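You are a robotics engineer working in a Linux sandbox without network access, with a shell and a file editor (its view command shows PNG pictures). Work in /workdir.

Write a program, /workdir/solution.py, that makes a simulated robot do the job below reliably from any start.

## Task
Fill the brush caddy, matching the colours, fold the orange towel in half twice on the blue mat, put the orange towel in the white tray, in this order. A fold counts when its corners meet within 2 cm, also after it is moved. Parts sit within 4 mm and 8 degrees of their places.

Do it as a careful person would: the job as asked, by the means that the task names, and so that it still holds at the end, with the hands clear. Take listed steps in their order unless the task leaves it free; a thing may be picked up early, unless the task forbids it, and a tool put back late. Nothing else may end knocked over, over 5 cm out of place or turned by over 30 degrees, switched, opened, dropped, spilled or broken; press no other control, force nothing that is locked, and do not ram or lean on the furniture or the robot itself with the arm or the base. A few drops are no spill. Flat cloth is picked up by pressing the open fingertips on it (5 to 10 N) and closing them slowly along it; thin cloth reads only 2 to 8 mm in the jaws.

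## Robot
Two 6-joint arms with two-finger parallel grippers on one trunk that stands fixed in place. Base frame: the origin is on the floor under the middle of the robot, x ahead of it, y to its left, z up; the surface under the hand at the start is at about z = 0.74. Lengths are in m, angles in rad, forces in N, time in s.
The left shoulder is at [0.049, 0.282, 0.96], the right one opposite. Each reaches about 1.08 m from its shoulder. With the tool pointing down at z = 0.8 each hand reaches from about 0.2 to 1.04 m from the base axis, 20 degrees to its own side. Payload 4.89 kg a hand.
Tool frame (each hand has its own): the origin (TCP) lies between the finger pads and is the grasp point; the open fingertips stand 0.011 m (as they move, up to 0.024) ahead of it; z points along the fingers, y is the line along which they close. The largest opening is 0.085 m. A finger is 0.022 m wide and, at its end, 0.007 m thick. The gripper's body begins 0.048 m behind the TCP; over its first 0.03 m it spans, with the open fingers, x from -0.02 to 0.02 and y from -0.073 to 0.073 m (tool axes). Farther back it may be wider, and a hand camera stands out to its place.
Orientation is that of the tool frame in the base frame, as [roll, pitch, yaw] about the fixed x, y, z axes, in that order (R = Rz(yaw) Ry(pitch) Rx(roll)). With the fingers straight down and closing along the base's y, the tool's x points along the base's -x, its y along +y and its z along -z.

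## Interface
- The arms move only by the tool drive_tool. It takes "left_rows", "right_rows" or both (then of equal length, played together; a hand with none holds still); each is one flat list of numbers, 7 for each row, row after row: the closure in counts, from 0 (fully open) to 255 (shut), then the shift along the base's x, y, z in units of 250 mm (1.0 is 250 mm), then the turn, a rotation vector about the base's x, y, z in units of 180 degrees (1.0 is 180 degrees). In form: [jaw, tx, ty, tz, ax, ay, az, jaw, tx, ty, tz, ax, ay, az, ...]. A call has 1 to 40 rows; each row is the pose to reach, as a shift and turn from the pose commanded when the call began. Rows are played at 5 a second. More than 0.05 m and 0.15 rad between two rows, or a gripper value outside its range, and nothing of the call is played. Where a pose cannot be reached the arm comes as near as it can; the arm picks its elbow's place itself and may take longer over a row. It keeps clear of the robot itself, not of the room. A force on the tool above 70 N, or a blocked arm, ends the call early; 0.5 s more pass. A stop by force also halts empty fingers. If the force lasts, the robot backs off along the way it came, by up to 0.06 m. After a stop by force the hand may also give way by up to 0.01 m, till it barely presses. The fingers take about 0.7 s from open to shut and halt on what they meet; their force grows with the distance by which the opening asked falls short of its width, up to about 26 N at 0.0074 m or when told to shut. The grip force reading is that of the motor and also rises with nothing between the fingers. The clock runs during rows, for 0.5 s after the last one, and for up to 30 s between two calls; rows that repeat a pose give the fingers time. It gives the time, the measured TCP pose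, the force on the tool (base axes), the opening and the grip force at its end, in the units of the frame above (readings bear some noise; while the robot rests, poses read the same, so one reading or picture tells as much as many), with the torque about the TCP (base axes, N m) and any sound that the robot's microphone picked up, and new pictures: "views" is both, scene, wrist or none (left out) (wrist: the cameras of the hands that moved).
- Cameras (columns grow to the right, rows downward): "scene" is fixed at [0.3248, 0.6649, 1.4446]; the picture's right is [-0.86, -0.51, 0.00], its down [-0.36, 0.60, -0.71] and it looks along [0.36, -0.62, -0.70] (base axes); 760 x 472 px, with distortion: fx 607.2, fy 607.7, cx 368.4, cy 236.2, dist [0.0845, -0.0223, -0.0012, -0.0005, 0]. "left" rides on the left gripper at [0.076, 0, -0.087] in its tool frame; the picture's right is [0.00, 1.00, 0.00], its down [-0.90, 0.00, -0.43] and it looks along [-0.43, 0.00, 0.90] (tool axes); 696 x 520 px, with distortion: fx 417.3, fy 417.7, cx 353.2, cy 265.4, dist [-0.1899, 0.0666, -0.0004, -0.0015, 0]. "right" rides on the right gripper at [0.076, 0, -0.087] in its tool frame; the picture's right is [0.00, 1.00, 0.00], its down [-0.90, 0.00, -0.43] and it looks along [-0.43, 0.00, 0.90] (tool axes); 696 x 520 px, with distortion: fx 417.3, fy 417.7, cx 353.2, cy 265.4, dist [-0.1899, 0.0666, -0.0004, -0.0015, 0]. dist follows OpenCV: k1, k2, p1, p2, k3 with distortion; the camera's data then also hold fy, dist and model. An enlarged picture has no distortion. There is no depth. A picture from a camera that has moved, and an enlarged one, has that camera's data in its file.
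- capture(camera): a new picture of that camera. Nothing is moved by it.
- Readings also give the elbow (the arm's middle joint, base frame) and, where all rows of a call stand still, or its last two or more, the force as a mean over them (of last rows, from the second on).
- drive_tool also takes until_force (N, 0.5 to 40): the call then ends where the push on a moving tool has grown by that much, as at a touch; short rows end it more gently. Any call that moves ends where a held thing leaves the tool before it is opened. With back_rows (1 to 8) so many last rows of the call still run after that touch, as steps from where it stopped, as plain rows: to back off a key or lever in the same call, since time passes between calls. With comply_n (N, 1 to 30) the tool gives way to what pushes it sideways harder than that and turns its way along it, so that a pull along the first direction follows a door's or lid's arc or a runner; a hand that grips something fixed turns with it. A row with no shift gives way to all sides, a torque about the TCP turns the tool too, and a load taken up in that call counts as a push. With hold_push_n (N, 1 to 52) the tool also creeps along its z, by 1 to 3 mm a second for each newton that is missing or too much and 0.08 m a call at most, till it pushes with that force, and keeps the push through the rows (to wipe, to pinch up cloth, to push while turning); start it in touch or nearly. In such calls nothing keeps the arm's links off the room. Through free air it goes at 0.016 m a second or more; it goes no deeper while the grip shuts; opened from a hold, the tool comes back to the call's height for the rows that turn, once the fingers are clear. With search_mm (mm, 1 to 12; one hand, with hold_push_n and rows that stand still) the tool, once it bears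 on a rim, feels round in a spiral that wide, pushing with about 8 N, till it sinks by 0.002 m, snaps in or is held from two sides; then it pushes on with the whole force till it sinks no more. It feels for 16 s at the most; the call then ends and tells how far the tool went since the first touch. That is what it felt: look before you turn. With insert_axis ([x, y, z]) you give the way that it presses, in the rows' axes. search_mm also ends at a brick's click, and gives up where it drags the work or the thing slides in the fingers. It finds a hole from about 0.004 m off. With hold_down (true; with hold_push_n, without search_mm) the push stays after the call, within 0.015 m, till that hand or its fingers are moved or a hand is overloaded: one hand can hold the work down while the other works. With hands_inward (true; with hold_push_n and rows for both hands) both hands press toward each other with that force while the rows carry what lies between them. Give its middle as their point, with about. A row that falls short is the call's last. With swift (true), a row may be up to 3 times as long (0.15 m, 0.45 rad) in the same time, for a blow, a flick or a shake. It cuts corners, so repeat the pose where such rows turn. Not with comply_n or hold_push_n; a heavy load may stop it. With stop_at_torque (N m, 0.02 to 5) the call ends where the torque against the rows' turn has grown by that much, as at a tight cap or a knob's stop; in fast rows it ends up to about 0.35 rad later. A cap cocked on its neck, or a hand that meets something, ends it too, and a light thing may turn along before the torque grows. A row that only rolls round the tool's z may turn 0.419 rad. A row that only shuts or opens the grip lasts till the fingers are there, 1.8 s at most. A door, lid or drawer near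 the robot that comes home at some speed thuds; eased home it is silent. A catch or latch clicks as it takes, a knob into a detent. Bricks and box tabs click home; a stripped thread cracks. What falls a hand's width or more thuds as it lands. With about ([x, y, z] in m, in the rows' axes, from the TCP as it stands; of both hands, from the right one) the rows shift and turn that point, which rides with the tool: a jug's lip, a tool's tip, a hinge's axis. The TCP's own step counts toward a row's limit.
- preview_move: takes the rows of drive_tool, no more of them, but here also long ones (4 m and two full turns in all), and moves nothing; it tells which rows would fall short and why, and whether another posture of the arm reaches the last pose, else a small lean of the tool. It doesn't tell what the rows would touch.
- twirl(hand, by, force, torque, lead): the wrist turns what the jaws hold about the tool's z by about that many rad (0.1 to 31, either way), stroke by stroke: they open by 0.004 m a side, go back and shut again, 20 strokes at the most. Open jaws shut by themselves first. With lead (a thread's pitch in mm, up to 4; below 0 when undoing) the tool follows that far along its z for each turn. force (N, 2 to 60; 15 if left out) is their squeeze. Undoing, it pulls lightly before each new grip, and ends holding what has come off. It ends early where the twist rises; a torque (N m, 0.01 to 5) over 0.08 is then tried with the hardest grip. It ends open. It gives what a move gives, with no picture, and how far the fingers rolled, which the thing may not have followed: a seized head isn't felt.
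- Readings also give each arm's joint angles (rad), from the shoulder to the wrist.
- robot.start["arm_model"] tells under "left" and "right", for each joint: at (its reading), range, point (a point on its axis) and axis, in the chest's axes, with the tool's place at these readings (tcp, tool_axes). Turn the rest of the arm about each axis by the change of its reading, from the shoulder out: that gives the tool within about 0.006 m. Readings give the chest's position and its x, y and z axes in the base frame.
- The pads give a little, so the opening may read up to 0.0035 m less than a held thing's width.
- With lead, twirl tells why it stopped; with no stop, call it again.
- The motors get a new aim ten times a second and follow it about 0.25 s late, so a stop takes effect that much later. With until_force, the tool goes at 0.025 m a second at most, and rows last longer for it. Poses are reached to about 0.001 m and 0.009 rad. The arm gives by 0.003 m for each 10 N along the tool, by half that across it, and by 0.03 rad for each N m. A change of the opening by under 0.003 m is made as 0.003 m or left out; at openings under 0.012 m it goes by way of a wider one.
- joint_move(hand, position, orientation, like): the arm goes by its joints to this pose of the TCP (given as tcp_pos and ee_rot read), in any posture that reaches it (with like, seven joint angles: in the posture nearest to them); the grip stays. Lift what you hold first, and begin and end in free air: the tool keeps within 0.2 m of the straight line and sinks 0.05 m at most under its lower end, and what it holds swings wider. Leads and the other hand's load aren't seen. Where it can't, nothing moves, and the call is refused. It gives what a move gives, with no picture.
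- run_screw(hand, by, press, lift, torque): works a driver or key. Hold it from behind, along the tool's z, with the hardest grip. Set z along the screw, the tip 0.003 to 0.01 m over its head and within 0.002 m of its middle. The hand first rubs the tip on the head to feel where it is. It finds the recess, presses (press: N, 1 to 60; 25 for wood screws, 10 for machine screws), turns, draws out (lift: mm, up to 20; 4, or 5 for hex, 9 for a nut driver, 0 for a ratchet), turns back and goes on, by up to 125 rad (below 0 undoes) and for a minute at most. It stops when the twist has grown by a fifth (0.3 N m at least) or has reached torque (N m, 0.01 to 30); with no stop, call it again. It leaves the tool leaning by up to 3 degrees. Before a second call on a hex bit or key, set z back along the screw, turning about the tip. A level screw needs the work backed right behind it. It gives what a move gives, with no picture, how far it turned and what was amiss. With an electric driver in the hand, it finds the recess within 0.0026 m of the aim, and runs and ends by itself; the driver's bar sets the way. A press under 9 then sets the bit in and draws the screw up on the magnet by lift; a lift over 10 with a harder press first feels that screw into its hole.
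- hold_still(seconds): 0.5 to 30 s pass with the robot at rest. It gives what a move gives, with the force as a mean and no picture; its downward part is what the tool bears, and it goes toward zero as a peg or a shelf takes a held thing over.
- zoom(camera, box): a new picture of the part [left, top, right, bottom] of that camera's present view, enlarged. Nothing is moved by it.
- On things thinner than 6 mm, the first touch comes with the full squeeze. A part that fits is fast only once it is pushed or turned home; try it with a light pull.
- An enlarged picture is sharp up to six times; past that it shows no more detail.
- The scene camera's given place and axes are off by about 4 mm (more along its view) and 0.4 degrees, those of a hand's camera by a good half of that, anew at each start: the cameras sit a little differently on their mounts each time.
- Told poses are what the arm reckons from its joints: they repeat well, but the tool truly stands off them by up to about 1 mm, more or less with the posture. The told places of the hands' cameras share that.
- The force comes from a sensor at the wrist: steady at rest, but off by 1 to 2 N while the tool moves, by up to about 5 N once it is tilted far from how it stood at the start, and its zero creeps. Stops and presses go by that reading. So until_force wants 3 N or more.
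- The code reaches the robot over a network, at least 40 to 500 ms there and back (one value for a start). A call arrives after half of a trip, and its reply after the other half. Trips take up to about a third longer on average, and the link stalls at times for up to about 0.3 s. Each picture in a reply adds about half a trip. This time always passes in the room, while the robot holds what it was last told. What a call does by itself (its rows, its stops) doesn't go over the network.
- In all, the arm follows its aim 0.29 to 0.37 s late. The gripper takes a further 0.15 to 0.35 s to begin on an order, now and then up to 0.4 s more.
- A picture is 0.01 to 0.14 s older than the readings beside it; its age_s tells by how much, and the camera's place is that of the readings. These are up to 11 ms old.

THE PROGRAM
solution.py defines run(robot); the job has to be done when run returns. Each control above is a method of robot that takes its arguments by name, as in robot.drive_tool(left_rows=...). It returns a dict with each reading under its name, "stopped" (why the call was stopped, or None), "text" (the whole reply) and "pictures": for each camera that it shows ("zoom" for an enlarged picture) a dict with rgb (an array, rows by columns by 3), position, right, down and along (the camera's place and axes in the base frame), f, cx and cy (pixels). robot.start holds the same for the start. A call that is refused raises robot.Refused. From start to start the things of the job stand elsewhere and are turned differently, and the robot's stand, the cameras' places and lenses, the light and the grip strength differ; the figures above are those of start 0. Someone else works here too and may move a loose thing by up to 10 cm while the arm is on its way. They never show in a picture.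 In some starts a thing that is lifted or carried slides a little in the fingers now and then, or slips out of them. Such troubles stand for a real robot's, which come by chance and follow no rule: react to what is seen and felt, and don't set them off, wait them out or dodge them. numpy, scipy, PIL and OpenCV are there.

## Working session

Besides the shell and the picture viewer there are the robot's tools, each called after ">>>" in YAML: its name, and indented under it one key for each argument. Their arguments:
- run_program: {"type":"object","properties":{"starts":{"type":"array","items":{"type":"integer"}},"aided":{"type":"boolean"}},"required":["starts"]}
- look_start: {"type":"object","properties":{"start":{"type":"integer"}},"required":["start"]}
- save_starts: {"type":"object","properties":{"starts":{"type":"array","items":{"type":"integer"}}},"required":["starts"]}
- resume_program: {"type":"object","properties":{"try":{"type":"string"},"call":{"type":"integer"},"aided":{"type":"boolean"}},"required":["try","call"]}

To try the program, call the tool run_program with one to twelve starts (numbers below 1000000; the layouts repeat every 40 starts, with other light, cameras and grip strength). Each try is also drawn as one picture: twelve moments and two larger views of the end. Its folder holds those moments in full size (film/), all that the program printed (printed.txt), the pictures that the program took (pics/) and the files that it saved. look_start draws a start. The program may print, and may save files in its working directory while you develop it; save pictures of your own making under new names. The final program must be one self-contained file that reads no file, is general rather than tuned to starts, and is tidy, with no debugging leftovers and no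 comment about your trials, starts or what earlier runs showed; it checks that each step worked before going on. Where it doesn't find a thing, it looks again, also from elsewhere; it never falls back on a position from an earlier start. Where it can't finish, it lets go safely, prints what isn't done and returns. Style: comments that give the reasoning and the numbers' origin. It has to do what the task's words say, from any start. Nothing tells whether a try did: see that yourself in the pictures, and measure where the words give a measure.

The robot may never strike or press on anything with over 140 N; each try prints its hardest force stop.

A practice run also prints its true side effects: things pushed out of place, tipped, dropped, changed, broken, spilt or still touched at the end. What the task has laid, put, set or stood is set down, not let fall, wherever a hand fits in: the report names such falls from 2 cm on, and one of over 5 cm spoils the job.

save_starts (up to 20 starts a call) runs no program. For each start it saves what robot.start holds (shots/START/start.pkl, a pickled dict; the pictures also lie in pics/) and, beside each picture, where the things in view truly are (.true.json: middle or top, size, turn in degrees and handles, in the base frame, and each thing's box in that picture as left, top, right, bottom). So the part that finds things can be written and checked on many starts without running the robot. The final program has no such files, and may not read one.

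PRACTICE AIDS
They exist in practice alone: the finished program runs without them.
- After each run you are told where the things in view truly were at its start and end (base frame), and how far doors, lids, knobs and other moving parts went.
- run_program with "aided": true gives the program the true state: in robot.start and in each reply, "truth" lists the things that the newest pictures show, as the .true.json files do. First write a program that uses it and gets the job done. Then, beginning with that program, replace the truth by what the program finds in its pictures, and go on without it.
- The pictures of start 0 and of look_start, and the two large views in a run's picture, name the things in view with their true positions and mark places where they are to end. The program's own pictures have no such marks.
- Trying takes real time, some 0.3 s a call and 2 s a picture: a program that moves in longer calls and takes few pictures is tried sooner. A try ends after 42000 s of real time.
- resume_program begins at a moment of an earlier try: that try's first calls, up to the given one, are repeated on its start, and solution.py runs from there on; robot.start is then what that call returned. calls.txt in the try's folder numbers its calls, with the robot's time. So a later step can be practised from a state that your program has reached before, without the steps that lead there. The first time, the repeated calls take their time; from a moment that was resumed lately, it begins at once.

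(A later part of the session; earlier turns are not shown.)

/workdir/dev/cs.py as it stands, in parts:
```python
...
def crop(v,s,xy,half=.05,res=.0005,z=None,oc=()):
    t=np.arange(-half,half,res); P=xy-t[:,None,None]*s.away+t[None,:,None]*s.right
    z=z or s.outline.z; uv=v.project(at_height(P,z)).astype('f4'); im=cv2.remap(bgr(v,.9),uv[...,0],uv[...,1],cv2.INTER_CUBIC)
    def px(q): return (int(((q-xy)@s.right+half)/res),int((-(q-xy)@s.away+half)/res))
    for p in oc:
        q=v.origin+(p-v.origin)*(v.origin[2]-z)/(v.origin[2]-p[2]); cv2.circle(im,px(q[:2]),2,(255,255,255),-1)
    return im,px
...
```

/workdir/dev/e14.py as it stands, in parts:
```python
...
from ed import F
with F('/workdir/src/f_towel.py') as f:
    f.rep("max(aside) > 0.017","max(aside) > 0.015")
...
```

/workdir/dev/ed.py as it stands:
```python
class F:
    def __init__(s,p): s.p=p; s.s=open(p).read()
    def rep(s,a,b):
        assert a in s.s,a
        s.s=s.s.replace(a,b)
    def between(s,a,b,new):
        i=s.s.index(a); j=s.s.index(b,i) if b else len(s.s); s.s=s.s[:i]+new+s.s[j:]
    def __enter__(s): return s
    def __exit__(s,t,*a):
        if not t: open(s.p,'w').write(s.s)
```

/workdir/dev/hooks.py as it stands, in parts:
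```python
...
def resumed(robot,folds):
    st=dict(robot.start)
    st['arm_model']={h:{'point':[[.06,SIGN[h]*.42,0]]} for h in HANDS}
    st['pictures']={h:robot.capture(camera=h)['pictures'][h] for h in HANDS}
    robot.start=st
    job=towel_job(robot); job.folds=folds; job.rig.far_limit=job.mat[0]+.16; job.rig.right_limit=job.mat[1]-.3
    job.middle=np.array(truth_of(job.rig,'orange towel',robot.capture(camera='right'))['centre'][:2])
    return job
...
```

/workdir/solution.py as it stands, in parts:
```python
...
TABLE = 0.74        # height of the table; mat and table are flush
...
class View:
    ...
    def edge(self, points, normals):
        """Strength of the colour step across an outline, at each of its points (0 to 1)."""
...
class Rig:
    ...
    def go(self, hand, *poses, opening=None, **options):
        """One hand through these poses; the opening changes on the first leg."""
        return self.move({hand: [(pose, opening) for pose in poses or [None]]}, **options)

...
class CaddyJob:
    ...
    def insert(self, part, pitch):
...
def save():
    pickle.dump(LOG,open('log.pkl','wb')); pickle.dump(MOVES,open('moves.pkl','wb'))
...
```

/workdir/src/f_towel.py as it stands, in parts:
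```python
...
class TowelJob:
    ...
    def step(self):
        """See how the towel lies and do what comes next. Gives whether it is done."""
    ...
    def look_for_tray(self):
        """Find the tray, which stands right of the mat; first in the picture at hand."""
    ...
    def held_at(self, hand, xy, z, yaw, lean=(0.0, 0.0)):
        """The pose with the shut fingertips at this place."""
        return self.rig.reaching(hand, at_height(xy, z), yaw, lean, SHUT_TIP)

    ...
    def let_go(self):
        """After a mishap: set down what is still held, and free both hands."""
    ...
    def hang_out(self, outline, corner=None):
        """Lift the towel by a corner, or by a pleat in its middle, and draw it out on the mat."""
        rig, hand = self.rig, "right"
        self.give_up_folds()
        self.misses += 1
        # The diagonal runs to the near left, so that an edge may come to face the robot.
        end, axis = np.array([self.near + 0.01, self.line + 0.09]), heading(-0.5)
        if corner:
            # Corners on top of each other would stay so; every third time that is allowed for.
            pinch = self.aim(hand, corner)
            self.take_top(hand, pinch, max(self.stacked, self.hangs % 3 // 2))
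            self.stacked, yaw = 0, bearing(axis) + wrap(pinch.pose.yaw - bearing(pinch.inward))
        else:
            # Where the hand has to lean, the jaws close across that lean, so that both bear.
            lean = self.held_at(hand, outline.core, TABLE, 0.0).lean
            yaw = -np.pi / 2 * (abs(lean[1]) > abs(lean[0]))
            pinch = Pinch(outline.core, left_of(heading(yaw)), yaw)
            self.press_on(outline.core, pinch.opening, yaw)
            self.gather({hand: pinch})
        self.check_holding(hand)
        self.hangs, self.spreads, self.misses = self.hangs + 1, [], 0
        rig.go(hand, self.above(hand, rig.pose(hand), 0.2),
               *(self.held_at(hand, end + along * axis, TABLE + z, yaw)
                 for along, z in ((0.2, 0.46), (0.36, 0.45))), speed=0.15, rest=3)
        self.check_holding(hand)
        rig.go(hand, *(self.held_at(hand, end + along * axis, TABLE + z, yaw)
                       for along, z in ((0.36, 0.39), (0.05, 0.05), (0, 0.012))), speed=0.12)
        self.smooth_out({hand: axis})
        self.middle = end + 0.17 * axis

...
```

```bash
cd /workdir && python3 - <<'E'
import sys; sys.path.insert(0,'dev')
from ed import F
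with F('src/f_towel.py') as f:
    f.rep('''        rig.go(hand, *(self.held_at(hand, end + along * axis, TABLE + z, yaw)
                       for along, z in ((0.36, 0.39), (0.05, 0.05), (0, 0.012))), speed=0.12)
''','''        # Held by its middle, a packet reaches 0.1 m beyond the hand, toward the table's edge.
        stop = 0.0 if corner else 0.1
        way = [(0.36, 0.39), (stop + 0.05, 0.05), (stop, 0.012)]
        rig.go(hand, *(self.held_at(hand, end + along * axis, TABLE + z, yaw) for along, z in way),
               speed=0.12)
''')
E
cat > dev/tail7.py <<'E'
def run(robot):
    job=resumed(robot,0); job.look_for_tray(); job.stacked=3; job.refolds=1
    print('towel',job.middle,'tray',job.tray.xy)
    for k in range(30):
        job.steps_left-=1
        try:
            if job.step(): print('done',job.gap); break
        except Failed as e: print(e); job.let_go()
        print(k,'t%.0f'%job.rig.reading['time_s'],'folds',job.folds,'stacked',job.stacked,'hangs',job.hangs,job.middle)
E
cat src/*.py dev/hooks.py dev/tail7.py > solution.py; awk 'length>100' src/*.py; python3 -m py_compile solution.py
```

```text
(no output)
```

>>> resume_program:
  try: "096_start454"
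  call: 162
  aided: true

```text
start 454: the program ran to its end; ended at 661 s after 119 calls; force stops 0; side effects: none; picture: runs/098_start454/film.png
truly, at the start (base frame, m): brush caddy middle [0.689, 0.17, 0.758], turned 97.0 degrees; red dauber brush middle [0.451, 0.156, 0.784], turned 14.0 degrees; green dauber brush middle [0.577, 0.287, 0.784], turned -4.0 degrees; yellow dauber brush middle [0.557, 0.193, 0.784], turned 18.0 degrees; black dauber brush middle [0.403, 0.266, 0.784], turned 76.0 degrees; teal bottle middle [0.44, 0.37, 0.79], turned 111.0 degrees; purple bottle middle [0.595, 0.382, 0.79], turned 110.0 degrees; orange towel middle [0.651, -0.128, 0.759], its own corners [[0.578, -0.051, 0.743], [0.584, -0.17, 0.743], [0.677, -0.272, 0.743], [0.619, -0.04, 0.773]], 29% lying open; blue mat top [0.595, -0.08, 0.74], turned 90.0 degrees; tray top [0.555, -0.43, 0.744], turned -90.0 degrees; white tray middle [0.555, -0.43, 0.755], turned -90.0 degrees
truly, at the end (base frame, m): brush caddy middle [0.69, 0.17, 0.758], turned 97.0 degrees; red dauber brush middle [0.724, 0.117, 0.792], turned 23.0 degrees; green dauber brush middle [0.717, 0.173, 0.792], turned -50.0 degrees; yellow dauber brush middle [0.711, 0.228, 0.792], turned -14.0 degrees; black dauber brush middle [0.662, 0.166, 0.792], turned 100.0 degrees; teal bottle middle [0.668, 0.111, 0.798], turned 80.0 degrees; purple bottle middle [0.655, 0.223, 0.798], turned 79.0 degrees; orange towel middle [0.546, -0.42, 0.756], its own corners [[0.471, -0.352, 0.757], [0.473, -0.343, 0.75], [0.478, -0.34, 0.747], [0.485, -0.34, 0.767]], 26% lying open; blue mat top [0.595, -0.08, 0.74], turned 90.0 degrees; tray top [0.555, -0.43, 0.744], turned -90.0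 degrees; white tray middle [0.555, -0.43, 0.755], turned -90.0 degrees
towel [ 0.549 -0.426] tray [ 0.554 -0.428]
0 t420 folds 0 stacked 0 hangs 1 [ 0.584 -0.097]
1 t473 folds 0 stacked 0 hangs 1 [ 0.553 -0.105]
2 t528 folds 0 stacked 0 hangs 1 [ 0.553 -0.105]
3 t574 folds 1 stacked 0 hangs 1 [ 0.499 -0.13 ]
4 t615 folds 2 stacked 0 hangs 1 [ 0.496 -0.209]
5 t652 folds 2 stacked 0 hangs 1 [ 0.554 -0.428]
done 0.016909056143582332
```

View /workdir/runs/098_start454/film.png

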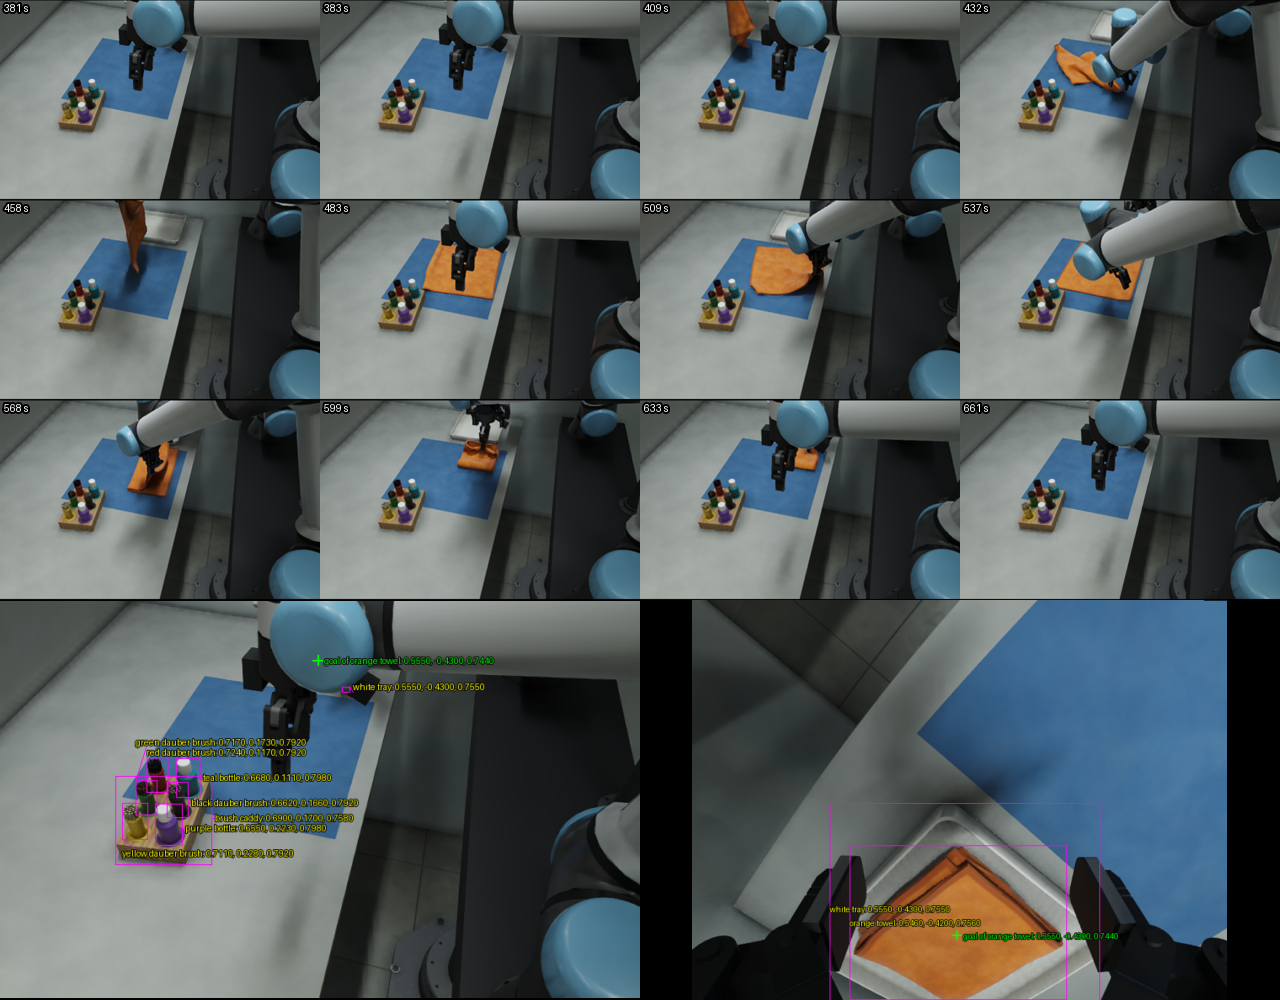

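```bash
cd /workdir && cat src/*.py > solution.py && cp solution.py final_099.py && cp -r src src_bak11 && awk 'length>100' solution.py; python3 -m py_compile solution.py && python3 -m pyflakes solution.py; grep -n "truth\|pickle\|open(\|imwrite" solution.py; wc -l solution.py
```

```text
2142 solution.py
python3.13: No module named pyflakes
```

>>> run_program:
  starts: [460,461,462,463,464,465,466,467,468,469,470,471]

```text
start 460: the program ran to its end; ended at 1375 s after 558 calls; force stops 0; side effects: none; picture: runs/099_start460/film.png
truly, at the start (base frame, m): brush caddy middle [0.874, 0.219, 0.758], turned 52.0 degrees; red dauber brush middle [0.708, 0.107, 0.784], turned -123.0 degrees; green dauber brush middle [0.565, 0.353, 0.784], turned 138.0 degrees; yellow dauber brush middle [0.628, 0.115, 0.784], turned 22.0 degrees; black dauber brush middle [0.591, 0.286, 0.784], turned -5.0 degrees; teal bottle middle [0.644, 0.199, 0.79], turned -16.0 degrees; purple bottle middle [0.716, 0.194, 0.79], turned 24.0 degrees; orange towel middle [0.753, -0.167, 0.76], its own corners [[0.72, -0.059, 0.743], [0.671, -0.166, 0.743], [0.691, -0.285, 0.745], [0.773, -0.085, 0.771]], 29% lying open; blue mat top [0.745, -0.13, 0.74], turned 90.0 degrees; tray top [0.705, -0.48, 0.744], turned -90.0 degrees
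truly, at the end (base frame, m): brush caddy middle [0.873, 0.218, 0.758], turned 52.0 degrees; red dauber brush middle [0.861, 0.156, 0.792], turned -116.0 degrees; green dauber brush middle [0.895, 0.2, 0.792], turned -166.0 degrees; yellow dauber brush middle [0.93, 0.244, 0.792], turned 91.0 degrees; black dauber brush middle [0.851, 0.235, 0.792], turned -27.0 degrees; teal bottle middle [0.817, 0.191, 0.798], turned 10.0 degrees; purple bottle middle [0.887, 0.279, 0.798], turned 52.0 degrees; orange towel middle [0.699, -0.469, 0.755], its own corners [[0.619, -0.405, 0.756], [0.634, -0.395, 0.764], [0.632, -0.393, 0.747], [0.621, -0.392, 0.75]], 26% lying open; blue mat top [0.745, -0.13, 0.74], turned 90.0 degrees; tray top [0.705, -0.48, 0.744], turned -90.0 degrees; white tray middle [0.705, -0.48, 0.755], turned -90.0 degrees
the corners lie 0.032 m apart; opening the towel again
stopped in row 1 (left hand): the held thing left the tool; the commanded pose is now the measured one; looking again
the corners lie 0.023 m apart; opening the towel again
a corner of the towel is not where it should be; looking again
the first fold's edges don't meet; opening the towel again
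Done: the caddy is filled and the folded towel lies in the tray.

start 461: the program ran to its end; ended at 431 s after 180 calls; force stops 0; side effects: none; picture: runs/099_start461/film.png
truly, at the start (base frame, m): brush caddy middle [0.779, 0.148, 0.758], turned 103.0 degrees; red dauber brush middle [0.706, 0.307, 0.784], turned -38.0 degrees; green dauber brush middle [0.575, 0.182, 0.784], turned 166.0 degrees; yellow dauber brush middle [0.718, 0.404, 0.784], turned -123.0 degrees; black dauber brush middle [0.581, 0.421, 0.784], turned 110.0 degrees; teal bottle middle [0.837, 0.325, 0.79], turned -163.0 degrees; purple bottle middle [0.652, 0.151, 0.79], turned 22.0 degrees; orange towel middle [0.832, -0.15, 0.76], its own corners [[0.763, -0.07, 0.743], [0.765, -0.19, 0.743], [0.846, -0.282, 0.743], [0.805, -0.067, 0.774]], 28% lying open; blue mat top [0.795, -0.08, 0.74], turned 90.0 degrees; tray top [0.755, -0.43, 0.744], turned -90.0 degrees; white tray middle [0.755, -0.43, 0.755], turned -90.0 degrees
truly, at the end (base frame, m): brush caddy middle [0.779, 0.148, 0.758], turned 103.0 degrees; red dauber brush middle [0.818, 0.099, 0.792], turned -51.0 degrees; green dauber brush middle [0.806, 0.154, 0.792], turned 136.0 degrees; yellow dauber brush middle [0.794, 0.209, 0.792], turned -171.0 degrees; black dauber brush middle [0.751, 0.142, 0.792], turned 117.0 degrees; teal bottle middle [0.764, 0.087, 0.798], turned 173.0 degrees; purple bottle middle [0.739, 0.196, 0.798], turned 17.0 degrees; orange towel middle [0.749, -0.427, 0.756], its own corners [[0.695, -0.349, 0.773], [0.679, -0.35, 0.767], [0.679, -0.344, 0.751], [0.685, -0.346, 0.747]], 27% lying open; blue mat top [0.795, -0.08, 0.74], turned 90.0 degrees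; tray top [0.755, -0.43, 0.744], turned -90.0 degrees; white tray middle [0.755, -0.43, 0.755], turned -90.0 degrees
Done: the caddy is filled and the folded towel lies in the tray.

start 462: the program ran to its end; ended at 517 s after 195 calls; force stops 0; side effects: none; picture: runs/099_start462/film.png
truly, at the start (base frame, m): brush caddy middle [0.839, 0.147, 0.758], turned 55.0 degrees; red dauber brush middle [0.586, 0.222, 0.784], turned -59.0 degrees; green dauber brush middle [0.6, 0.275, 0.784], turned -179.0 degrees; yellow dauber brush middle [0.777, 0.288, 0.784], turned -39.0 degrees; black dauber brush middle [0.52, 0.282, 0.784], turned 22.0 degrees; teal bottle middle [0.717, 0.325, 0.79], turned 38.0 degrees; purple bottle middle [0.652, 0.43, 0.79], turned -142.0 degrees; orange towel middle [0.659, -0.094, 0.759], its own corners [[0.612, 0.005, 0.743], [0.579, -0.113, 0.743], [0.637, -0.237, 0.743], [0.663, -0.001, 0.761]], 29% lying open; blue mat top [0.695, -0.08, 0.74], turned 90.0 degrees; tray top [0.655, -0.43, 0.744], turned -90.0 degrees; white tray middle [0.655, -0.43, 0.755], turned -90.0 degrees
truly, at the end (base frame, m): brush caddy middle [0.839, 0.147, 0.758], turned 55.0 degrees; red dauber brush middle [0.829, 0.085, 0.792], turned -4.0 degrees; green dauber brush middle [0.862, 0.13, 0.792], turned -163.0 degrees; yellow dauber brush middle [0.895, 0.176, 0.792], turned -44.0 degrees; black dauber brush middle [0.816, 0.164, 0.792], turned 9.0 degrees; teal bottle middle [0.785, 0.117, 0.798], turned 57.0 degrees; purple bottle middle [0.847, 0.209, 0.798], turned -128.0 degrees; orange towel middle [0.649, -0.42, 0.755], its own corners [[0.58, -0.353, 0.768], [0.567, -0.352, 0.753], [0.573,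 -0.347, 0.749], [0.584, -0.346, 0.747]], 26% lying open; blue mat top [0.695, -0.08, 0.74], turned 90.0 degrees; tray top [0.655, -0.43, 0.744], turned -90.0 degrees; white tray middle [0.655, -0.43, 0.755], turned -90.0 degrees
stopped in row 6 (left hand): the held thing left the tool; the commanded pose is now the measured one; looking again
stopped in row 6 (left hand): the held thing left the tool; the commanded pose is now the measured one; looking again
Done: the caddy is filled and the folded towel lies in the tray.

start 463: the program ran to its end; ended at 592 s after 219 calls; force stops 0; side effects: none; picture: runs/099_start463/film.png
truly, at the start (base frame, m): brush caddy middle [0.843, 0.156, 0.758], turned -149.0 degrees; red dauber brush middle [0.673, 0.292, 0.784], turned 51.0 degrees; green dauber brush middle [0.466, 0.189, 0.784], turned -49.0 degrees; yellow dauber brush middle [0.655, 0.202, 0.784], turned -147.0 degrees; black dauber brush middle [0.604, 0.357, 0.784], turned 17.0 degrees; teal bottle middle [0.558, 0.208, 0.79], turned 77.0 degrees; purple bottle middle [0.532, 0.309, 0.79], turned -102.0 degrees; orange towel middle [0.715, -0.013, 0.759], its own corners [[0.623, 0.046, 0.743], [0.656, -0.068, 0.743], [0.792, -0.143, 0.743], [0.663, 0.063, 0.773]], 29% lying open; blue mat top [0.695, -0.08, 0.74], turned 90.0 degrees; tray top [0.655, -0.43, 0.744], turned -90.0 degrees; white tray middle [0.655, -0.43, 0.755], turned -90.0 degrees
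truly, at the end (base frame, m): brush caddy middle [0.844, 0.155, 0.758], turned -149.0 degrees; red dauber brush middle [0.878, 0.208, 0.792], turned 48.0 degrees; green dauber brush middle [0.83, 0.18, 0.792], turned -20.0 degrees; yellow dauber brush middle [0.782, 0.151, 0.792], turned -119.0 degrees; black dauber brush middle [0.859, 0.131, 0.792], turned 167.0 degrees; teal bottle middle [0.906, 0.16, 0.798], turned 78.0 degrees; purple bottle middle [0.81, 0.103, 0.798], turned -112.0 degrees; orange towel middle [0.645, -0.426, 0.756], its own corners [[0.586, -0.347, 0.768], [0.57, -0.358, 0.766], [0.572, -0.344, 0.751], [0.578, -0.347, 0.747]], 26% lying open; blue mat top [0.695, -0.08, 0.74], turned 90.0 degrees; tray top [0.655, -0.43, 0.744], turned -90.0 degrees; white tray middle [0.655, -0.43, 0.755], turned -90.0 degrees
the black brush is not between the jaws; looking again
stopped in row 5 (left hand): the held thing left the tool; the commanded pose is now the measured one; looking again
the black brush is not between the jaws; looking again
Done: the caddy is filled and the folded towel lies in the tray.

start 464: the program ran to its end; ended at 1047 s after 484 calls; force stops 0; side effects: none; picture: runs/099_start464/film.png
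truly, at the start (base frame, m): brush caddy middle [0.658, 0.176, 0.758], turned -158.0 degrees; red dauber brush middle [0.283, 0.305, 0.784], turned 27.0 degrees; green dauber brush middle [0.508, 0.326, 0.784], turned -70.0 degrees; yellow dauber brush middle [0.446, 0.383, 0.784], turned -158.0 degrees; black dauber brush middle [0.469, 0.191, 0.784], turned 98.0 degrees; teal bottle middle [0.341, 0.176, 0.79], turned 31.0 degrees; purple bottle middle [0.407, 0.192, 0.79], turned 118.0 degrees; orange towel middle [0.537, -0.148, 0.759], its own corners [[0.467, -0.062, 0.743], [0.464, -0.181, 0.743], [0.552, -0.294, 0.743], [0.519, -0.065, 0.776]], 31% lying open; blue mat top [0.495, -0.08, 0.74], turned 90.0 degrees; tray top [0.455, -0.43, 0.744], turned -90.0 degrees; white tray middle [0.455, -0.43, 0.755], turned -90.0 degrees
truly, at the end (base frame, m): brush caddy middle [0.657, 0.176, 0.758], turned -158.0 degrees; red dauber brush middle [0.698, 0.224, 0.792], turned 37.0 degrees; green dauber brush middle [0.646, 0.203, 0.792], turned -62.0 degrees; yellow dauber brush middle [0.594, 0.181, 0.792], turned -153.0 degrees; black dauber brush middle [0.668, 0.151, 0.792], turned 63.0 degrees; teal bottle middle [0.72, 0.172, 0.798], turned 28.0 degrees; purple bottle middle [0.616, 0.129, 0.798], turned 130.0 degrees; orange towel middle [0.451, -0.425, 0.756], its own corners [[0.386, -0.351, 0.747], [0.374, -0.347, 0.749], [0.371, -0.359, 0.762], [0.381, -0.352, 0.772]], 26% lying open; blue mat top [0.495, -0.08, 0.74], turned 90.0 degrees; tray top [0.455, -0.43, 0.744], turned -90.0 degrees; white tray middle [0.455, -0.43, 0.755], turned -90.0 degrees
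the corners lie 0.023 m apart; opening the towel again
stopped in row 14 (right hand): the held thing left the tool; the commanded pose is now the measured one; looking again
the corners lie 0.019 m apart; opening the towel again
Done: the caddy is filled and the folded towel lies in the tray.

start 465: the program ran to its end; ended at 371 s after 161 calls; force stops 0; side effects: none; picture: runs/099_start465/film.png
truly, at the start (base frame, m): brush caddy middle [0.654, 0.191, 0.758], turned -91.0 degrees; red dauber brush middle [0.467, 0.21, 0.784], turned 21.0 degrees; green dauber brush middle [0.501, 0.351, 0.784], turned -109.0 degrees; yellow dauber brush middle [0.548, 0.271, 0.784], turned 163.0 degrees; black dauber brush middle [0.392, 0.152, 0.784], turned -94.0 degrees; teal bottle middle [0.472, 0.153, 0.79], turned -170.0 degrees; purple bottle middle [0.458, 0.418, 0.79], turned -54.0 degrees; orange towel middle [0.565, -0.071, 0.759], its own corners [[0.498, 0.011, 0.743], [0.495, -0.107, 0.743], [0.579, -0.218, 0.743], [0.539, 0.02, 0.769]], 29% lying open; blue mat top [0.595, -0.08, 0.74], turned 90.0 degrees; tray top [0.555, -0.43, 0.744], turned -90.0 degrees; white tray middle [0.555, -0.43, 0.755], turned -90.0 degrees
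truly, at the end (base frame, m): brush caddy middle [0.653, 0.191, 0.758], turned -90.0 degrees; red dauber brush middle [0.625, 0.247, 0.792], turned 59.0 degrees; green dauber brush middle [0.624, 0.191, 0.792], turned -168.0 degrees; yellow dauber brush middle [0.624, 0.134, 0.792], turned 105.0 degrees; black dauber brush middle [0.682, 0.191, 0.792], turned -64.0 degrees; teal bottle middle [0.682, 0.246, 0.798], turned 179.0 degrees; purple bottle middle [0.68, 0.136, 0.798], turned -101.0 degrees; orange towel middle [0.544, -0.423, 0.756], its own corners [[0.489, -0.346, 0.766], [0.477, -0.342, 0.761], [0.477, -0.337, 0.75], [0.484, -0.343, 0.747]], 26% lying open; blue mat top [0.595, -0.08, 0.74], turned 90.0 degrees; tray top [0.555, -0.43, 0.744], turned -90.0 degrees; white tray middle [0.555, -0.43, 0.755], turned -90.0 degrees
Done: the caddy is filled and the folded towel lies in the tray.

start 466: the program ran to its end; ended at 373 s after 161 calls; force stops 0; side effects: none; picture: runs/099_start466/film.png
truly, at the start (base frame, m): brush caddy middle [0.839, 0.359, 0.758], turned -123.0 degrees; red dauber brush middle [0.685, 0.3, 0.784], turned -27.0 degrees; green dauber brush middle [0.615, 0.383, 0.784], turned -126.0 degrees; yellow dauber brush middle [0.806, 0.142, 0.784], turned -80.0 degrees; black dauber brush middle [0.869, 0.141, 0.784], turned 34.0 degrees; teal bottle middle [0.58, 0.27, 0.79], turned -97.0 degrees; purple bottle middle [0.675, 0.236, 0.79], turned 85.0 degrees; orange towel middle [0.852, -0.112, 0.759], its own corners [[0.823, -0.005, 0.743], [0.771, -0.11, 0.743], [0.805, -0.245, 0.743], [0.877, -0.025, 0.763]], 30% lying open; blue mat top [0.745, -0.08, 0.74], turned 90.0 degrees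; tray top [0.705, -0.43, 0.744], turned -90.0 degrees; white tray middle [0.705, -0.43, 0.755], turned -90.0 degrees
truly, at the end (base frame, m): brush caddy middle [0.838, 0.359, 0.758], turned -123.0 degrees; red dauber brush middle [0.845, 0.42, 0.792], turned -63.0 degrees; green dauber brush middle [0.815, 0.373, 0.792], turned -91.0 degrees; yellow dauber brush middle [0.783, 0.327, 0.792], turned -26.0 degrees; black dauber brush middle [0.862, 0.343, 0.792], turned 25.0 degrees; teal bottle middle [0.892, 0.39, 0.798], turned -71.0 degrees; purple bottle middle [0.831, 0.296, 0.798], turned 114.0 degrees; orange towel middle [0.701, -0.42, 0.755], its own corners [[0.629, -0.355, 0.768], [0.615, -0.355, 0.753], [0.62, -0.351, 0.748], [0.631, -0.349, 0.747]], 26% lying open; blue mat top [0.745, -0.08, 0.74], turned 90.0 degrees; tray top [0.705, -0.43, 0.744], turned -90.0 degrees; white tray middle [0.705, -0.43, 0.755], turned -90.0 degrees
Done: the caddy is filled and the folded towel lies in the tray.

start 467: the program ran to its end; ended at 399 s after 161 calls; force stops 0; side effects: none; picture: runs/099_start467/film.png
truly, at the start (base frame, m): brush caddy middle [0.788, 0.175, 0.758], turned -81.0 degrees; red dauber brush middle [0.518, 0.186, 0.784], turned 3.0 degrees; green dauber brush middle [0.68, 0.262, 0.784], turned 120.0 degrees; yellow dauber brush middle [0.639, 0.142, 0.784], turned 82.0 degrees; black dauber brush middle [0.524, 0.246, 0.784], turned 18.0 degrees; teal bottle middle [0.589, 0.382, 0.79], turned 163.0 degrees; purple bottle middle [0.558, 0.302, 0.79], turned 10.0 degrees; orange towel middle [0.705, -0.136, 0.761], its own corners [[0.627, -0.061, 0.743], [0.642, -0.177, 0.743], [0.73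, -0.263, 0.743], [0.66, -0.088, 0.791]], 27% lying open; blue mat top [0.645, -0.08, 0.74], turned 90.0 degrees; tray top [0.605, -0.43, 0.744], turned -90.0 degrees; white tray middle [0.605, -0.43, 0.755], turned -90.0 degrees
truly, at the end (base frame, m): brush caddy middle [0.788, 0.175, 0.758], turned -81.0 degrees; red dauber brush middle [0.752, 0.226, 0.792], turned 48.0 degrees; green dauber brush middle [0.76, 0.171, 0.792], turned 81.0 degrees; yellow dauber brush middle [0.769, 0.115, 0.792], turned 50.0 degrees; black dauber brush middle [0.816, 0.18, 0.792], turned -2.0 degrees; teal bottle middle [0.806, 0.235, 0.798], turned 113.0 degrees; purple bottle middle [0.824, 0.124, 0.798], turned -15.0 degrees; orange towel middle [0.605, -0.424, 0.756], its own corners [[0.538, -0.353, 0.77], [0.525, -0.355, 0.755], [0.528, -0.352, 0.749], [0.538, -0.35, 0.747]], 26% lying open; blue mat top [0.645, -0.08, 0.74], turned 90.0 degrees; tray top [0.605, -0.43, 0.744], turned -90.0 degrees; white tray middle [0.605, -0.43, 0.755], turned -90.0 degrees
Done: the caddy is filled and the folded towel lies in the tray.

start 468: the program ran to its end; ended at 396 s after 164 calls; force stops 0; side effects: none; picture: runs/099_start468/film.png
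truly, at the start (base frame, m): brush caddy middle [0.68, 0.165, 0.758], turned -95.0 degrees; red dauber brush middle [0.361, 0.114, 0.784], turned 22.0 degrees; green dauber brush middle [0.552, 0.354, 0.784], turned -9.0 degrees; yellow dauber brush middle [0.499, 0.399, 0.784], turned -10.0 degrees; black dauber brush middle [0.467, 0.164, 0.784], turned 9.0 degrees; teal bottle middle [0.431, 0.309, 0.79], turned -165.0 degrees; purple bottle middle [0.39, 0.175, 0.79], turned -165.0 degrees; orange towel middle [0.65, -0.145, 0.76], its own corners [[0.561, -0.08, 0.743], [0.589, -0.195, 0.743], [0.708, -0.277, 0.743], [0.604, -0.085, 0.784]], 30% lying open; blue mat top [0.595, -0.08, 0.74], turned 90.0 degrees; tray top [0.555, -0.43, 0.744], turned -90.0 degrees; white tray middle [0.555, -0.43, 0.755], turned -90.0 degrees
truly, at the end (base frame, m): brush caddy middle [0.683, 0.168, 0.758], turned -101.0 degrees; red dauber brush middle [0.665, 0.229, 0.792], turned 66.0 degrees; green dauber brush middle [0.656, 0.174, 0.792], turned -73.0 degrees; yellow dauber brush middle [0.645, 0.118, 0.792], turned -81.0 degrees; black dauber brush middle [0.71, 0.162, 0.792], turned 25.0 degrees; teal bottle middle [0.721, 0.218, 0.798], turned -114.0 degrees; purple bottle middle [0.699, 0.106, 0.798], turned 176.0 degrees; orange towel middle [0.551, -0.422, 0.756], its own corners [[0.486, -0.351, 0.771], [0.472, -0.355, 0.762], [0.474, -0.345, 0.749], [0.482, -0.349, 0.747]], 27% lying open; blue mat top [0.595, -0.08, 0.74], turned 90.0 degrees; tray top [0.555, -0.43, 0.744], turned -90.0 degrees; white tray middle [0.555, -0.43, 0.755], turned -90.0 degrees
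Done: the caddy is filled and the folded towel lies in the tray.

start 469: the program ran to its end; ended at 411 s after 187 calls; force stops 0; side effects: none; picture: runs/099_start469/film.png
truly, at the start (base frame, m): brush caddy middle [0.793, 0.156, 0.758], turned -21.0 degrees; red dauber brush middle [0.491, 0.279, 0.784], turned -47.0 degrees; green dauber brush middle [0.579, 0.419, 0.784], turned 142.0 degrees; yellow dauber brush middle [0.586, 0.331, 0.784], turned -24.0 degrees; black dauber brush middle [0.571, 0.2, 0.784], turned 93.0 degrees; teal bottle middle [0.481, 0.14, 0.79], turned -67.0 degrees; purple bottle middle [0.636, 0.14, 0.79], turned -48.0 degrees; orange towel middle [0.763, -0.134, 0.759], its own corners [[0.705, -0.039, 0.743], [0.682, -0.153, 0.743], [0.763, -0.282, 0.743], [0.756, -0.046, 0.77]], 30% lying open; blue mat top [0.645, -0.13, 0.74], turned 90.0 degrees; tray top [0.605, -0.48, 0.744], turned -90.0 degrees; white tray middle [0.605, -0.48, 0.755], turned -90.0 degrees
truly, at the end (base frame, m): brush caddy middle [0.793, 0.156, 0.758], turned -21.0 degrees; red dauber brush middle [0.731, 0.15, 0.792], turned -49.0 degrees; green dauber brush middle [0.782, 0.13, 0.792], turned 116.0 degrees; yellow dauber brush middle [0.835, 0.109, 0.792], turned -35.0 degrees; black dauber brush middle [0.803, 0.182, 0.792], turned 179.0 degrees; teal bottle middle [0.751, 0.202, 0.798], turned -10.0 degrees; purple bottle middle [0.856, 0.162, 0.798], turned -2.0 degrees; orange towel middle [0.602, -0.47, 0.755], its own corners [[0.537, -0.401, 0.768], [0.523, -0.401, 0.756], [0.525, -0.397, 0.75], [0.535, -0.396, 0.747]], 27% lying open; blue mat top [0.645, -0.13, 0.74], turned 90.0 degrees; tray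 top [0.605, -0.48, 0.744], turned -90.0 degrees; white tray middle [0.605, -0.48, 0.755], turned -90.0 degrees
Done: the caddy is filled and the folded towel lies in the tray.

start 470: the program ran to its end; ended at 623 s after 218 calls; force stops 0; side effects: none; picture: runs/099_start470/film.png
truly, at the start (base frame, m): brush caddy middle [0.838, 0.228, 0.758], turned 68.0 degrees; red dauber brush middle [0.453, 0.415, 0.784], turned 126.0 degrees; green dauber brush middle [0.535, 0.162, 0.784], turned -108.0 degrees; yellow dauber brush middle [0.478, 0.348, 0.784], turned -126.0 degrees; black dauber brush middle [0.425, 0.019, 0.784], turned -157.0 degrees; teal bottle middle [0.651, 0.218, 0.79], turned -153.0 degrees; purple bottle middle [0.498, 0.246, 0.79], turned -119.0 degrees; orange towel middle [0.755, -0.126, 0.759], its own corners [[0.71, -0.023, 0.743], [0.676, -0.141, 0.743], [0.732, -0.272, 0.743], [0.771, -0.036, 0.767]], 29% lying open; blue mat top [0.645, -0.08, 0.74], turned 90.0 degrees; tray top [0.605, -0.43, 0.744], turned -90.0 degrees; white tray middle [0.605, -0.43, 0.755], turned -90.0 degrees
truly, at the end (base frame, m): brush caddy middle [0.834, 0.228, 0.758], turned 66.0 degrees; red dauber brush middle [0.836, 0.166, 0.792], turned 137.0 degrees; green dauber brush middle [0.861, 0.217, 0.792], turned -60.0 degrees; yellow dauber brush middle [0.884, 0.268, 0.792], turned -127.0 degrees; black dauber brush middle [0.809, 0.241, 0.792], turned -134.0 degrees; teal bottle middle [0.785, 0.19, 0.798], turned 156.0 degrees; purple bottle middle [0.832, 0.292, 0.798], turned -78.0 degrees; orange towel middle [0.6, -0.422, 0.755], its own corners [[0.521, -0.353, 0.755], [0.52, -0.353, 0.749], [0.53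, -0.354, 0.747], [0.531, -0.351, 0.772]], 26% lying open; blue mat top [0.645, -0.08, 0.74], turned 90.0 degrees; tray top [0.605, -0.43, 0.744], turned -90.0 degrees; white tray middle [0.605, -0.43, 0.755], turned -90.0 degrees
stopped in row 5 (left hand): the held thing left the tool; the commanded pose is now the measured one; looking again
the hands would meet; looking again
Done: the caddy is filled and the folded towel lies in the tray.

start 471: the program ran to its end; ended at 449 s after 168 calls; force stops 0; side effects: none; picture: runs/099_start471/film.png
truly, at the start (base frame, m): brush caddy middle [0.827, 0.125, 0.758], turned -104.0 degrees; red dauber brush middle [0.545, 0.16, 0.784], turned 64.0 degrees; green dauber brush middle [0.589, 0.049, 0.784], turned 177.0 degrees; yellow dauber brush middle [0.643, 0.144, 0.784], turned -129.0 degrees; black dauber brush middle [0.72, 0.153, 0.784], turned -167.0 degrees; teal bottle middle [0.67, 0.086, 0.79], turned 95.0 degrees; purple bottle middle [0.79, 0.293, 0.79], turned -129.0 degrees; orange towel middle [0.78, -0.26, 0.76], its own corners [[0.71, -0.174, 0.743], [0.705, -0.291, 0.743], [0.804, -0.405, 0.743], [0.752, -0.188, 0.783]], 29% lying open; blue mat top [0.745, -0.18, 0.74], turned 90.0 degrees; tray top [0.705, -0.53, 0.744], turned -90.0 degrees; white tray middle [0.705, -0.53, 0.755], turned -90.0 degrees
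truly, at the end (base frame, m): brush caddy middle [0.827, 0.125, 0.758], turned -103.0 degrees; red dauber brush middle [0.812, 0.186, 0.792], turned 75.0 degrees; green dauber brush middle [0.799, 0.131, 0.792], turned 133.0 degrees; yellow dauber brush middle [0.786, 0.076, 0.792], turned -175.0 degrees; black dauber brush middle [0.853, 0.119, 0.792], turned -166.0 degrees; teal bottle middle [0.867, 0.174, 0.798], turned 67.0 degrees; purple bottle middle [0.841, 0.064, 0.798], turned -178.0 degrees; orange towel middle [0.696, -0.525, 0.756], its own corners [[0.626, -0.448, 0.758], [0.626, -0.441, 0.754], [0.632, -0.451, 0.747], [0.64, -0.442, 0.768]], 26% lying open; blue mat top [0.745, -0.18, 0.74], turned 90.0 degrees; tray top [0.705, -0.53, 0.744], turned -90.0 degrees; white tray middle [0.705, -0.53, 0.755], turned -90.0 degrees
Done: the caddy is filled and the folded towel lies in the tray.
```

```bash
cd /workdir && cmp solution.py final_099.py && echo same && cat > dev/s92.py <<'E'
import numpy as np
from scipy.spatial.distance import pdist
np.set_printoptions(precision=1,suppress=True,linewidth=200)
D={
460:([0.873,0.218,52],[[0.861,0.156],[0.895,0.2],[0.93,0.244],[0.851,0.235],[0.817,0.191],[0.887,0.279]],[[0.619,-0.405,0.756],[0.634,-0.395,0.764],[0.632,-0.393,0.747],[0.621,-0.392,0.75]]),
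461:([0.779,0.148,103],[[0.818,0.099],[0.806,0.154],[0.794,0.209],[0.751,0.142],[0.764,0.087],[0.739,0.196]],[[0.695,-0.349,0.773],[0.679,-0.35,0.767],[0.679,-0.344,0.751],[0.685,-0.346,0.747]]),
462:([0.839,0.147,55],[[0.829,0.085],[0.862,0.13],[0.895,0.176],[0.816,0.164],[0.785,0.117],[0.847,0.209]],[[0.58,-0.353,0.768],[0.567,-0.352,0.753],[0.573,-0.347,0.749],[0.584,-0.346,0.747]]),
463:([0.844,0.155,-149],[[0.878,0.208],[0.83,0.18],[0.782,0.151],[0.859,0.131],[0.906,0.16],[0.81,0.103]],[[0.586,-0.347,0.768],[0.57,-0.358,0.766],[0.572,-0.344,0.751],[0.578,-0.347,0.747]]),
464:([0.657,0.176,-158],[[0.698,0.224],[0.646,0.203],[0.594,0.181],[0.668,0.151],[0.72,0.172],[0.616,0.129]],[[0.386,-0.351,0.747],[0.374,-0.347,0.749],[0.371,-0.359,0.762],[0.381,-0.352,0.772]]),
465:([0.653,0.191,-90],[[0.625,0.247],[0.624,0.191],[0.624,0.134],[0.682,0.191],[0.682,0.246],[0.68,0.136]],[[0.489,-0.346,0.766],[0.477,-0.342,0.761],[0.477,-0.337,0.75],[0.484,-0.343,0.747]]),
466:([0.838,0.359,-123],[[0.845,0.42],[0.815,0.373],[0.783,0.327],[0.862,0.343],[0.892,0.39],[0.831,0.296]],[[0.629,-0.355,0.768],[0.615,-0.355,0.753],[0.62,-0.351,0.748],[0.631,-0.349,0.747]]),
467:([0.788,0.175,-81],[[0.752,0.226],[0.76,0.171],[0.769,0.115],[0.816,0.18],[0.806,0.235],[0.824,0.124]],[[0.538,-0.353,0.77],[0.525,-0.355,0.755],[0.528,-0.352,0.749],[0.538,-0.35,0.747]]),
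468:([0.683,0.168,-101],[[0.665,0.229],[0.656,0.174],[0.645,0.118],[0.71,0.162],[0.721,0.218],[0.699,0.106]],[[0.486,-0.351,0.771],[0.472,-0.355,0.762],[0.474,-0.345,0.749],[0.482,-0.349,0.747]]),
469:([0.793,0.156,-21],[[0.731,0.15],[0.782,0.13],[0.835,0.109],[0.803,0.182],[0.751,0.202],[0.856,0.162]],[[0.537,-0.401,0.768],[0.523,-0.401,0.756],[0.525,-0.397,0.75],[0.535,-0.396,0.747]]),
470:([0.834,0.228,66],[[0.836,0.166],[0.861,0.217],[0.884,0.268],[0.809,0.241],[0.785,0.19],[0.832,0.292]],[[0.521,-0.353,0.755],[0.52,-0.353,0.749],[0.53,-0.354,0.747],[0.531,-0.351,0.772]]),
471:([0.827,0.125,-103],[[0.812,0.186],[0.799,0.131],[0.786,0.076],[0.853,0.119],[0.867,0.174],[0.841,0.064]],[[0.626,-0.448,0.758],[0.626,-0.441,0.754],[0.632,-0.451,0.747],[0.64,-0.442,0.768]]),
}
def local(c,p):
    a=np.radians(c[2]); R=np.array([[np.cos(a),-np.sin(a)],[np.sin(a),np.cos(a)]]); return 1000*(np.array(p)-c[:2])@R
def show(D):
    H=np.array([[-56,-28],[0,-28],[56,-28],[0,28],[-56,28],[56,28]])
    for k,(c,p,t) in D.items():
        t=1000*np.array(t)
        print(k,'gap from above %.1f  3d %.1f  height %.0f'%(pdist(t[:,:2]).max(),pdist(t).max(),np.ptp(t[:,2])),'parts off',np.linalg.norm(local(c,p)-H,axis=1))
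if __name__=='__main__': show(D)
E
python3 dev/s92.py; ls runs/099_start463 runs/099_start463/film; cat runs/099_start463/printed.txt | tail -8
```

```text
same
460 gap from above 18.0  3d 19.8  height 17 parts off [0.8 0.8 1.  0.2 0.6 1.6]
461 gap from above 16.8  3d 28.0  height 26 parts off [1.1 0.4 0.3 0.8 0.3 0.3]
462 gap from above 18.0  3d 22.5  height 21 parts off [0.8 0.9 1.2 0.9 1.1 1.2]
463 gap from above 19.4  3d 23.4  height 21 parts off [0.4 1.1 0.9 0.6 0.5 0.9]
464 gap from above 17.0  3d 25.5  height 25 parts off [1.1 1.2 0.6 1.1 1.1 0.4]
465 gap from above 15.0  3d 21.9  height 19 parts off [0.  1.  1.4 1.  1.4 1.4]
466 gap from above 17.1  3d 22.3  height 21 parts off [1.2 1.3 1.1 0.9 0.7 0.8]
467 gap from above 13.9  3d 23.3  height 23 parts off [0.4 0.5 0.3 0.7 0.9 0.4]
468 gap from above 14.6  3d 25.8  height 24 parts off [1.4 0.8 0.4 0.8 0.4 1.9]
469 gap from above 14.0  3d 22.0  height 21 parts off [0.3 1.  0.8 0.1 0.3 0.7]
470 gap from above 11.2  3d 25.6  height 25 parts off [1.  1.5 1.7 1.7 1.9 1.7]
471 gap from above 15.2  3d 24.2  height 21 parts off [0.3 0.8 1.3 1.3 0.7 0.7]
runs/099_start463:
calls.txt
film
film.png
pics
printed.txt
solution.py

runs/099_start463/film:
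00_0s.png
01_27s.png
02_55s.png
03_90s.png
04_114s.png
05_148s.png
06_189s.png
07_235s.png
08_293s.png
09_389s.png
10_480s.png
11_592s.png
the black brush is not between the jaws; looking again
stopped in row 5 (left hand): the held thing left the tool; the commanded pose is now the measured one; looking again
the black brush is not between the jaws; looking again
Done: the caddy is filled and the folded towel lies in the tray.
```

View /workdir/runs/099_start463/film.png

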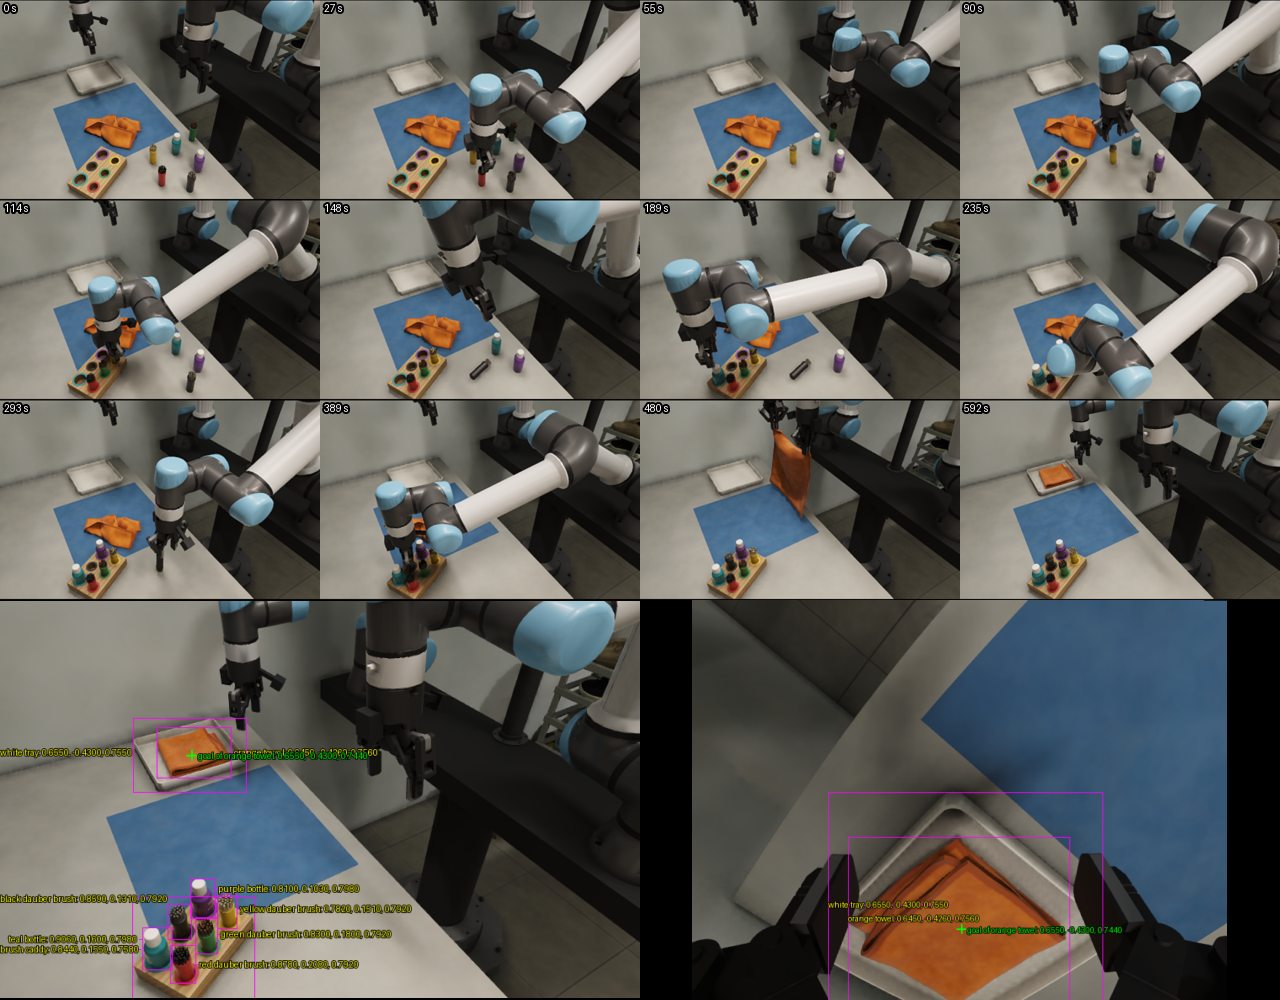

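```bash
cd /workdir && for s in 460 462 463 464 470; do echo == $s; grep -n -i "left the tool\|stopped" runs/099_start$s/calls.txt | cut -c1-220; done; head -5 runs/099_start462/calls.txt | cut -c1-200; echo; for s in $(seq 460 471); do cmp runs/099_start$s/solution.py solution.py; done; grep -n -i "trial\|start [0-9]\|earlier\|debug\|TODO\|run 0" solution.py | head -20; grep -n "print(" solution.py; sed -n 1,30p solution.py; python3 - <<'E'
import ast,re
s=open('/workdir/solution.py').read(); t=ast.parse(s)
names=[n.name for n in ast.walk(t) if isinstance(n,(ast.FunctionDef,ast.ClassDef))]+[x.id for n in t.body if isinstance(n,ast.Assign) for x in ast.walk(n.targets[0]) if isinstance(x,ast.Name)]
print('unused:',[n for n in set(names) if len(re.findall(r'\b'+n+r'\b',s))<2 and not n.startswith('__')])
E
python3 - <<'E'
from PIL import Image
ims=[Image.open(f'/workdir/runs/099_start{s}/film.png').crop((0,0,1280,600)) for s in (462,470)]
o=Image.new('RGB',(1280,1200)); [o.paste(im,(0,600*i)) for i,im in enumerate(ims)]; o.save('/workdir/view/slips099.png')
o=Image.new('RGB',(1600,1000))
for i,s in enumerate(range(460,472)):
    o.paste(Image.open(f'/workdir/runs/099_start{s}/film.png').crop((692,600,1228,1000)).resize((400,333)),(400*(i%4),333*(i//4)))
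o.save('/workdir/view/ends099.png')
E
```

```text
== 460
== 462
== 463
== 464
== 470
1 2.0 s drive_tool
2 4.4 s drive_tool
3 7.5 s drive_tool
4 10.3 s drive_tool
5 16.0 s drive_tool

118:            trials = [best + sign * step for step in np.diag(steps) for sign in (-1, 1)]
119:            values = [score(trial) for trial in trials]
122:            best, top = trials[int(np.argmax(values))], max(values)
277:    shift = max(coarse, key=lambda trial: score(trial, 0.001))
278:    shift, _ = climb(lambda trial: score(trial, 0.0007), shift, [0.0007] * 3, 2)
279:    return climb(lambda trial: score(trial, 0.0003), shift, [0.0004] * 3, 4)
569:    trials = []
573:        trials.append((score, *xy, yaw))
574:    score, x, y, yaw = max(trials)
669:    maps, trials = colour_maps(views, part), []
676:        trials.append((feet.reshape(-1, 3)[scores.argmax()], axis, scores.max()))
677:    return max(trials, key=lambda trial: trial[2])
699:    trials = Grid(foot, 0.005, 0.001).xy.reshape(-1, 2)
700:    return at_height(climb(score, max(trials, key=score), [0.0005, 0.0005], 2)[0], TABLE)
816:            foot, axis, score = max(found, key=lambda trial: trial[2])
873:                                 for axes in ([UP], LEVEL_AXES)), key=lambda trial: trial[2])
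939:        trials = [(-1.0, -1.0, None)]
944:                trials.append((room - 0.003 * abs(turn), room, pose))
945:        _, room, pose = max(trials, key=lambda trial: trial[0])
950:        trials = []
774:                print(f"{trouble}; looking again")
1463:                print(f"{trouble}; looking again")
1514:            print(f"{flaw}; opening the towel again")
2140:        print(f"Gave up: {trouble}. Not done: {'; '.join(to_do)}.")
2142:        print("Done: the caddy is filled and the folded towel lies in the tray.")
"""Fill the brush caddy, fold the orange towel twice on the mat, put it in the tray.

Everything is found with the two wrist cameras. Lengths are in m, angles in rad,
places in the base frame.
"""
import itertools

import cv2
import numpy as np
from scipy import ndimage, optimize, spatial
from scipy.spatial.transform import Rotation

HANDS = ("left", "right")
SIGN = {"left": 1, "right": -1}     # of y on each hand's side
TABLE = 0.74        # height of the table; mat and table are flush
OPEN = 0.085        # largest opening of the jaws
UP = np.array([0.0, 0.0, 1.0])


class Failed(Exception):
    """A step did not work; the text says what was seen or felt."""


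# ---------------------------------------------------------------- geometry

def unit(v):
    v = np.asarray(v, float)
    return v / np.maximum(np.linalg.norm(v, axis=-1, keepdims=True), 1e-9)


unused: []
```

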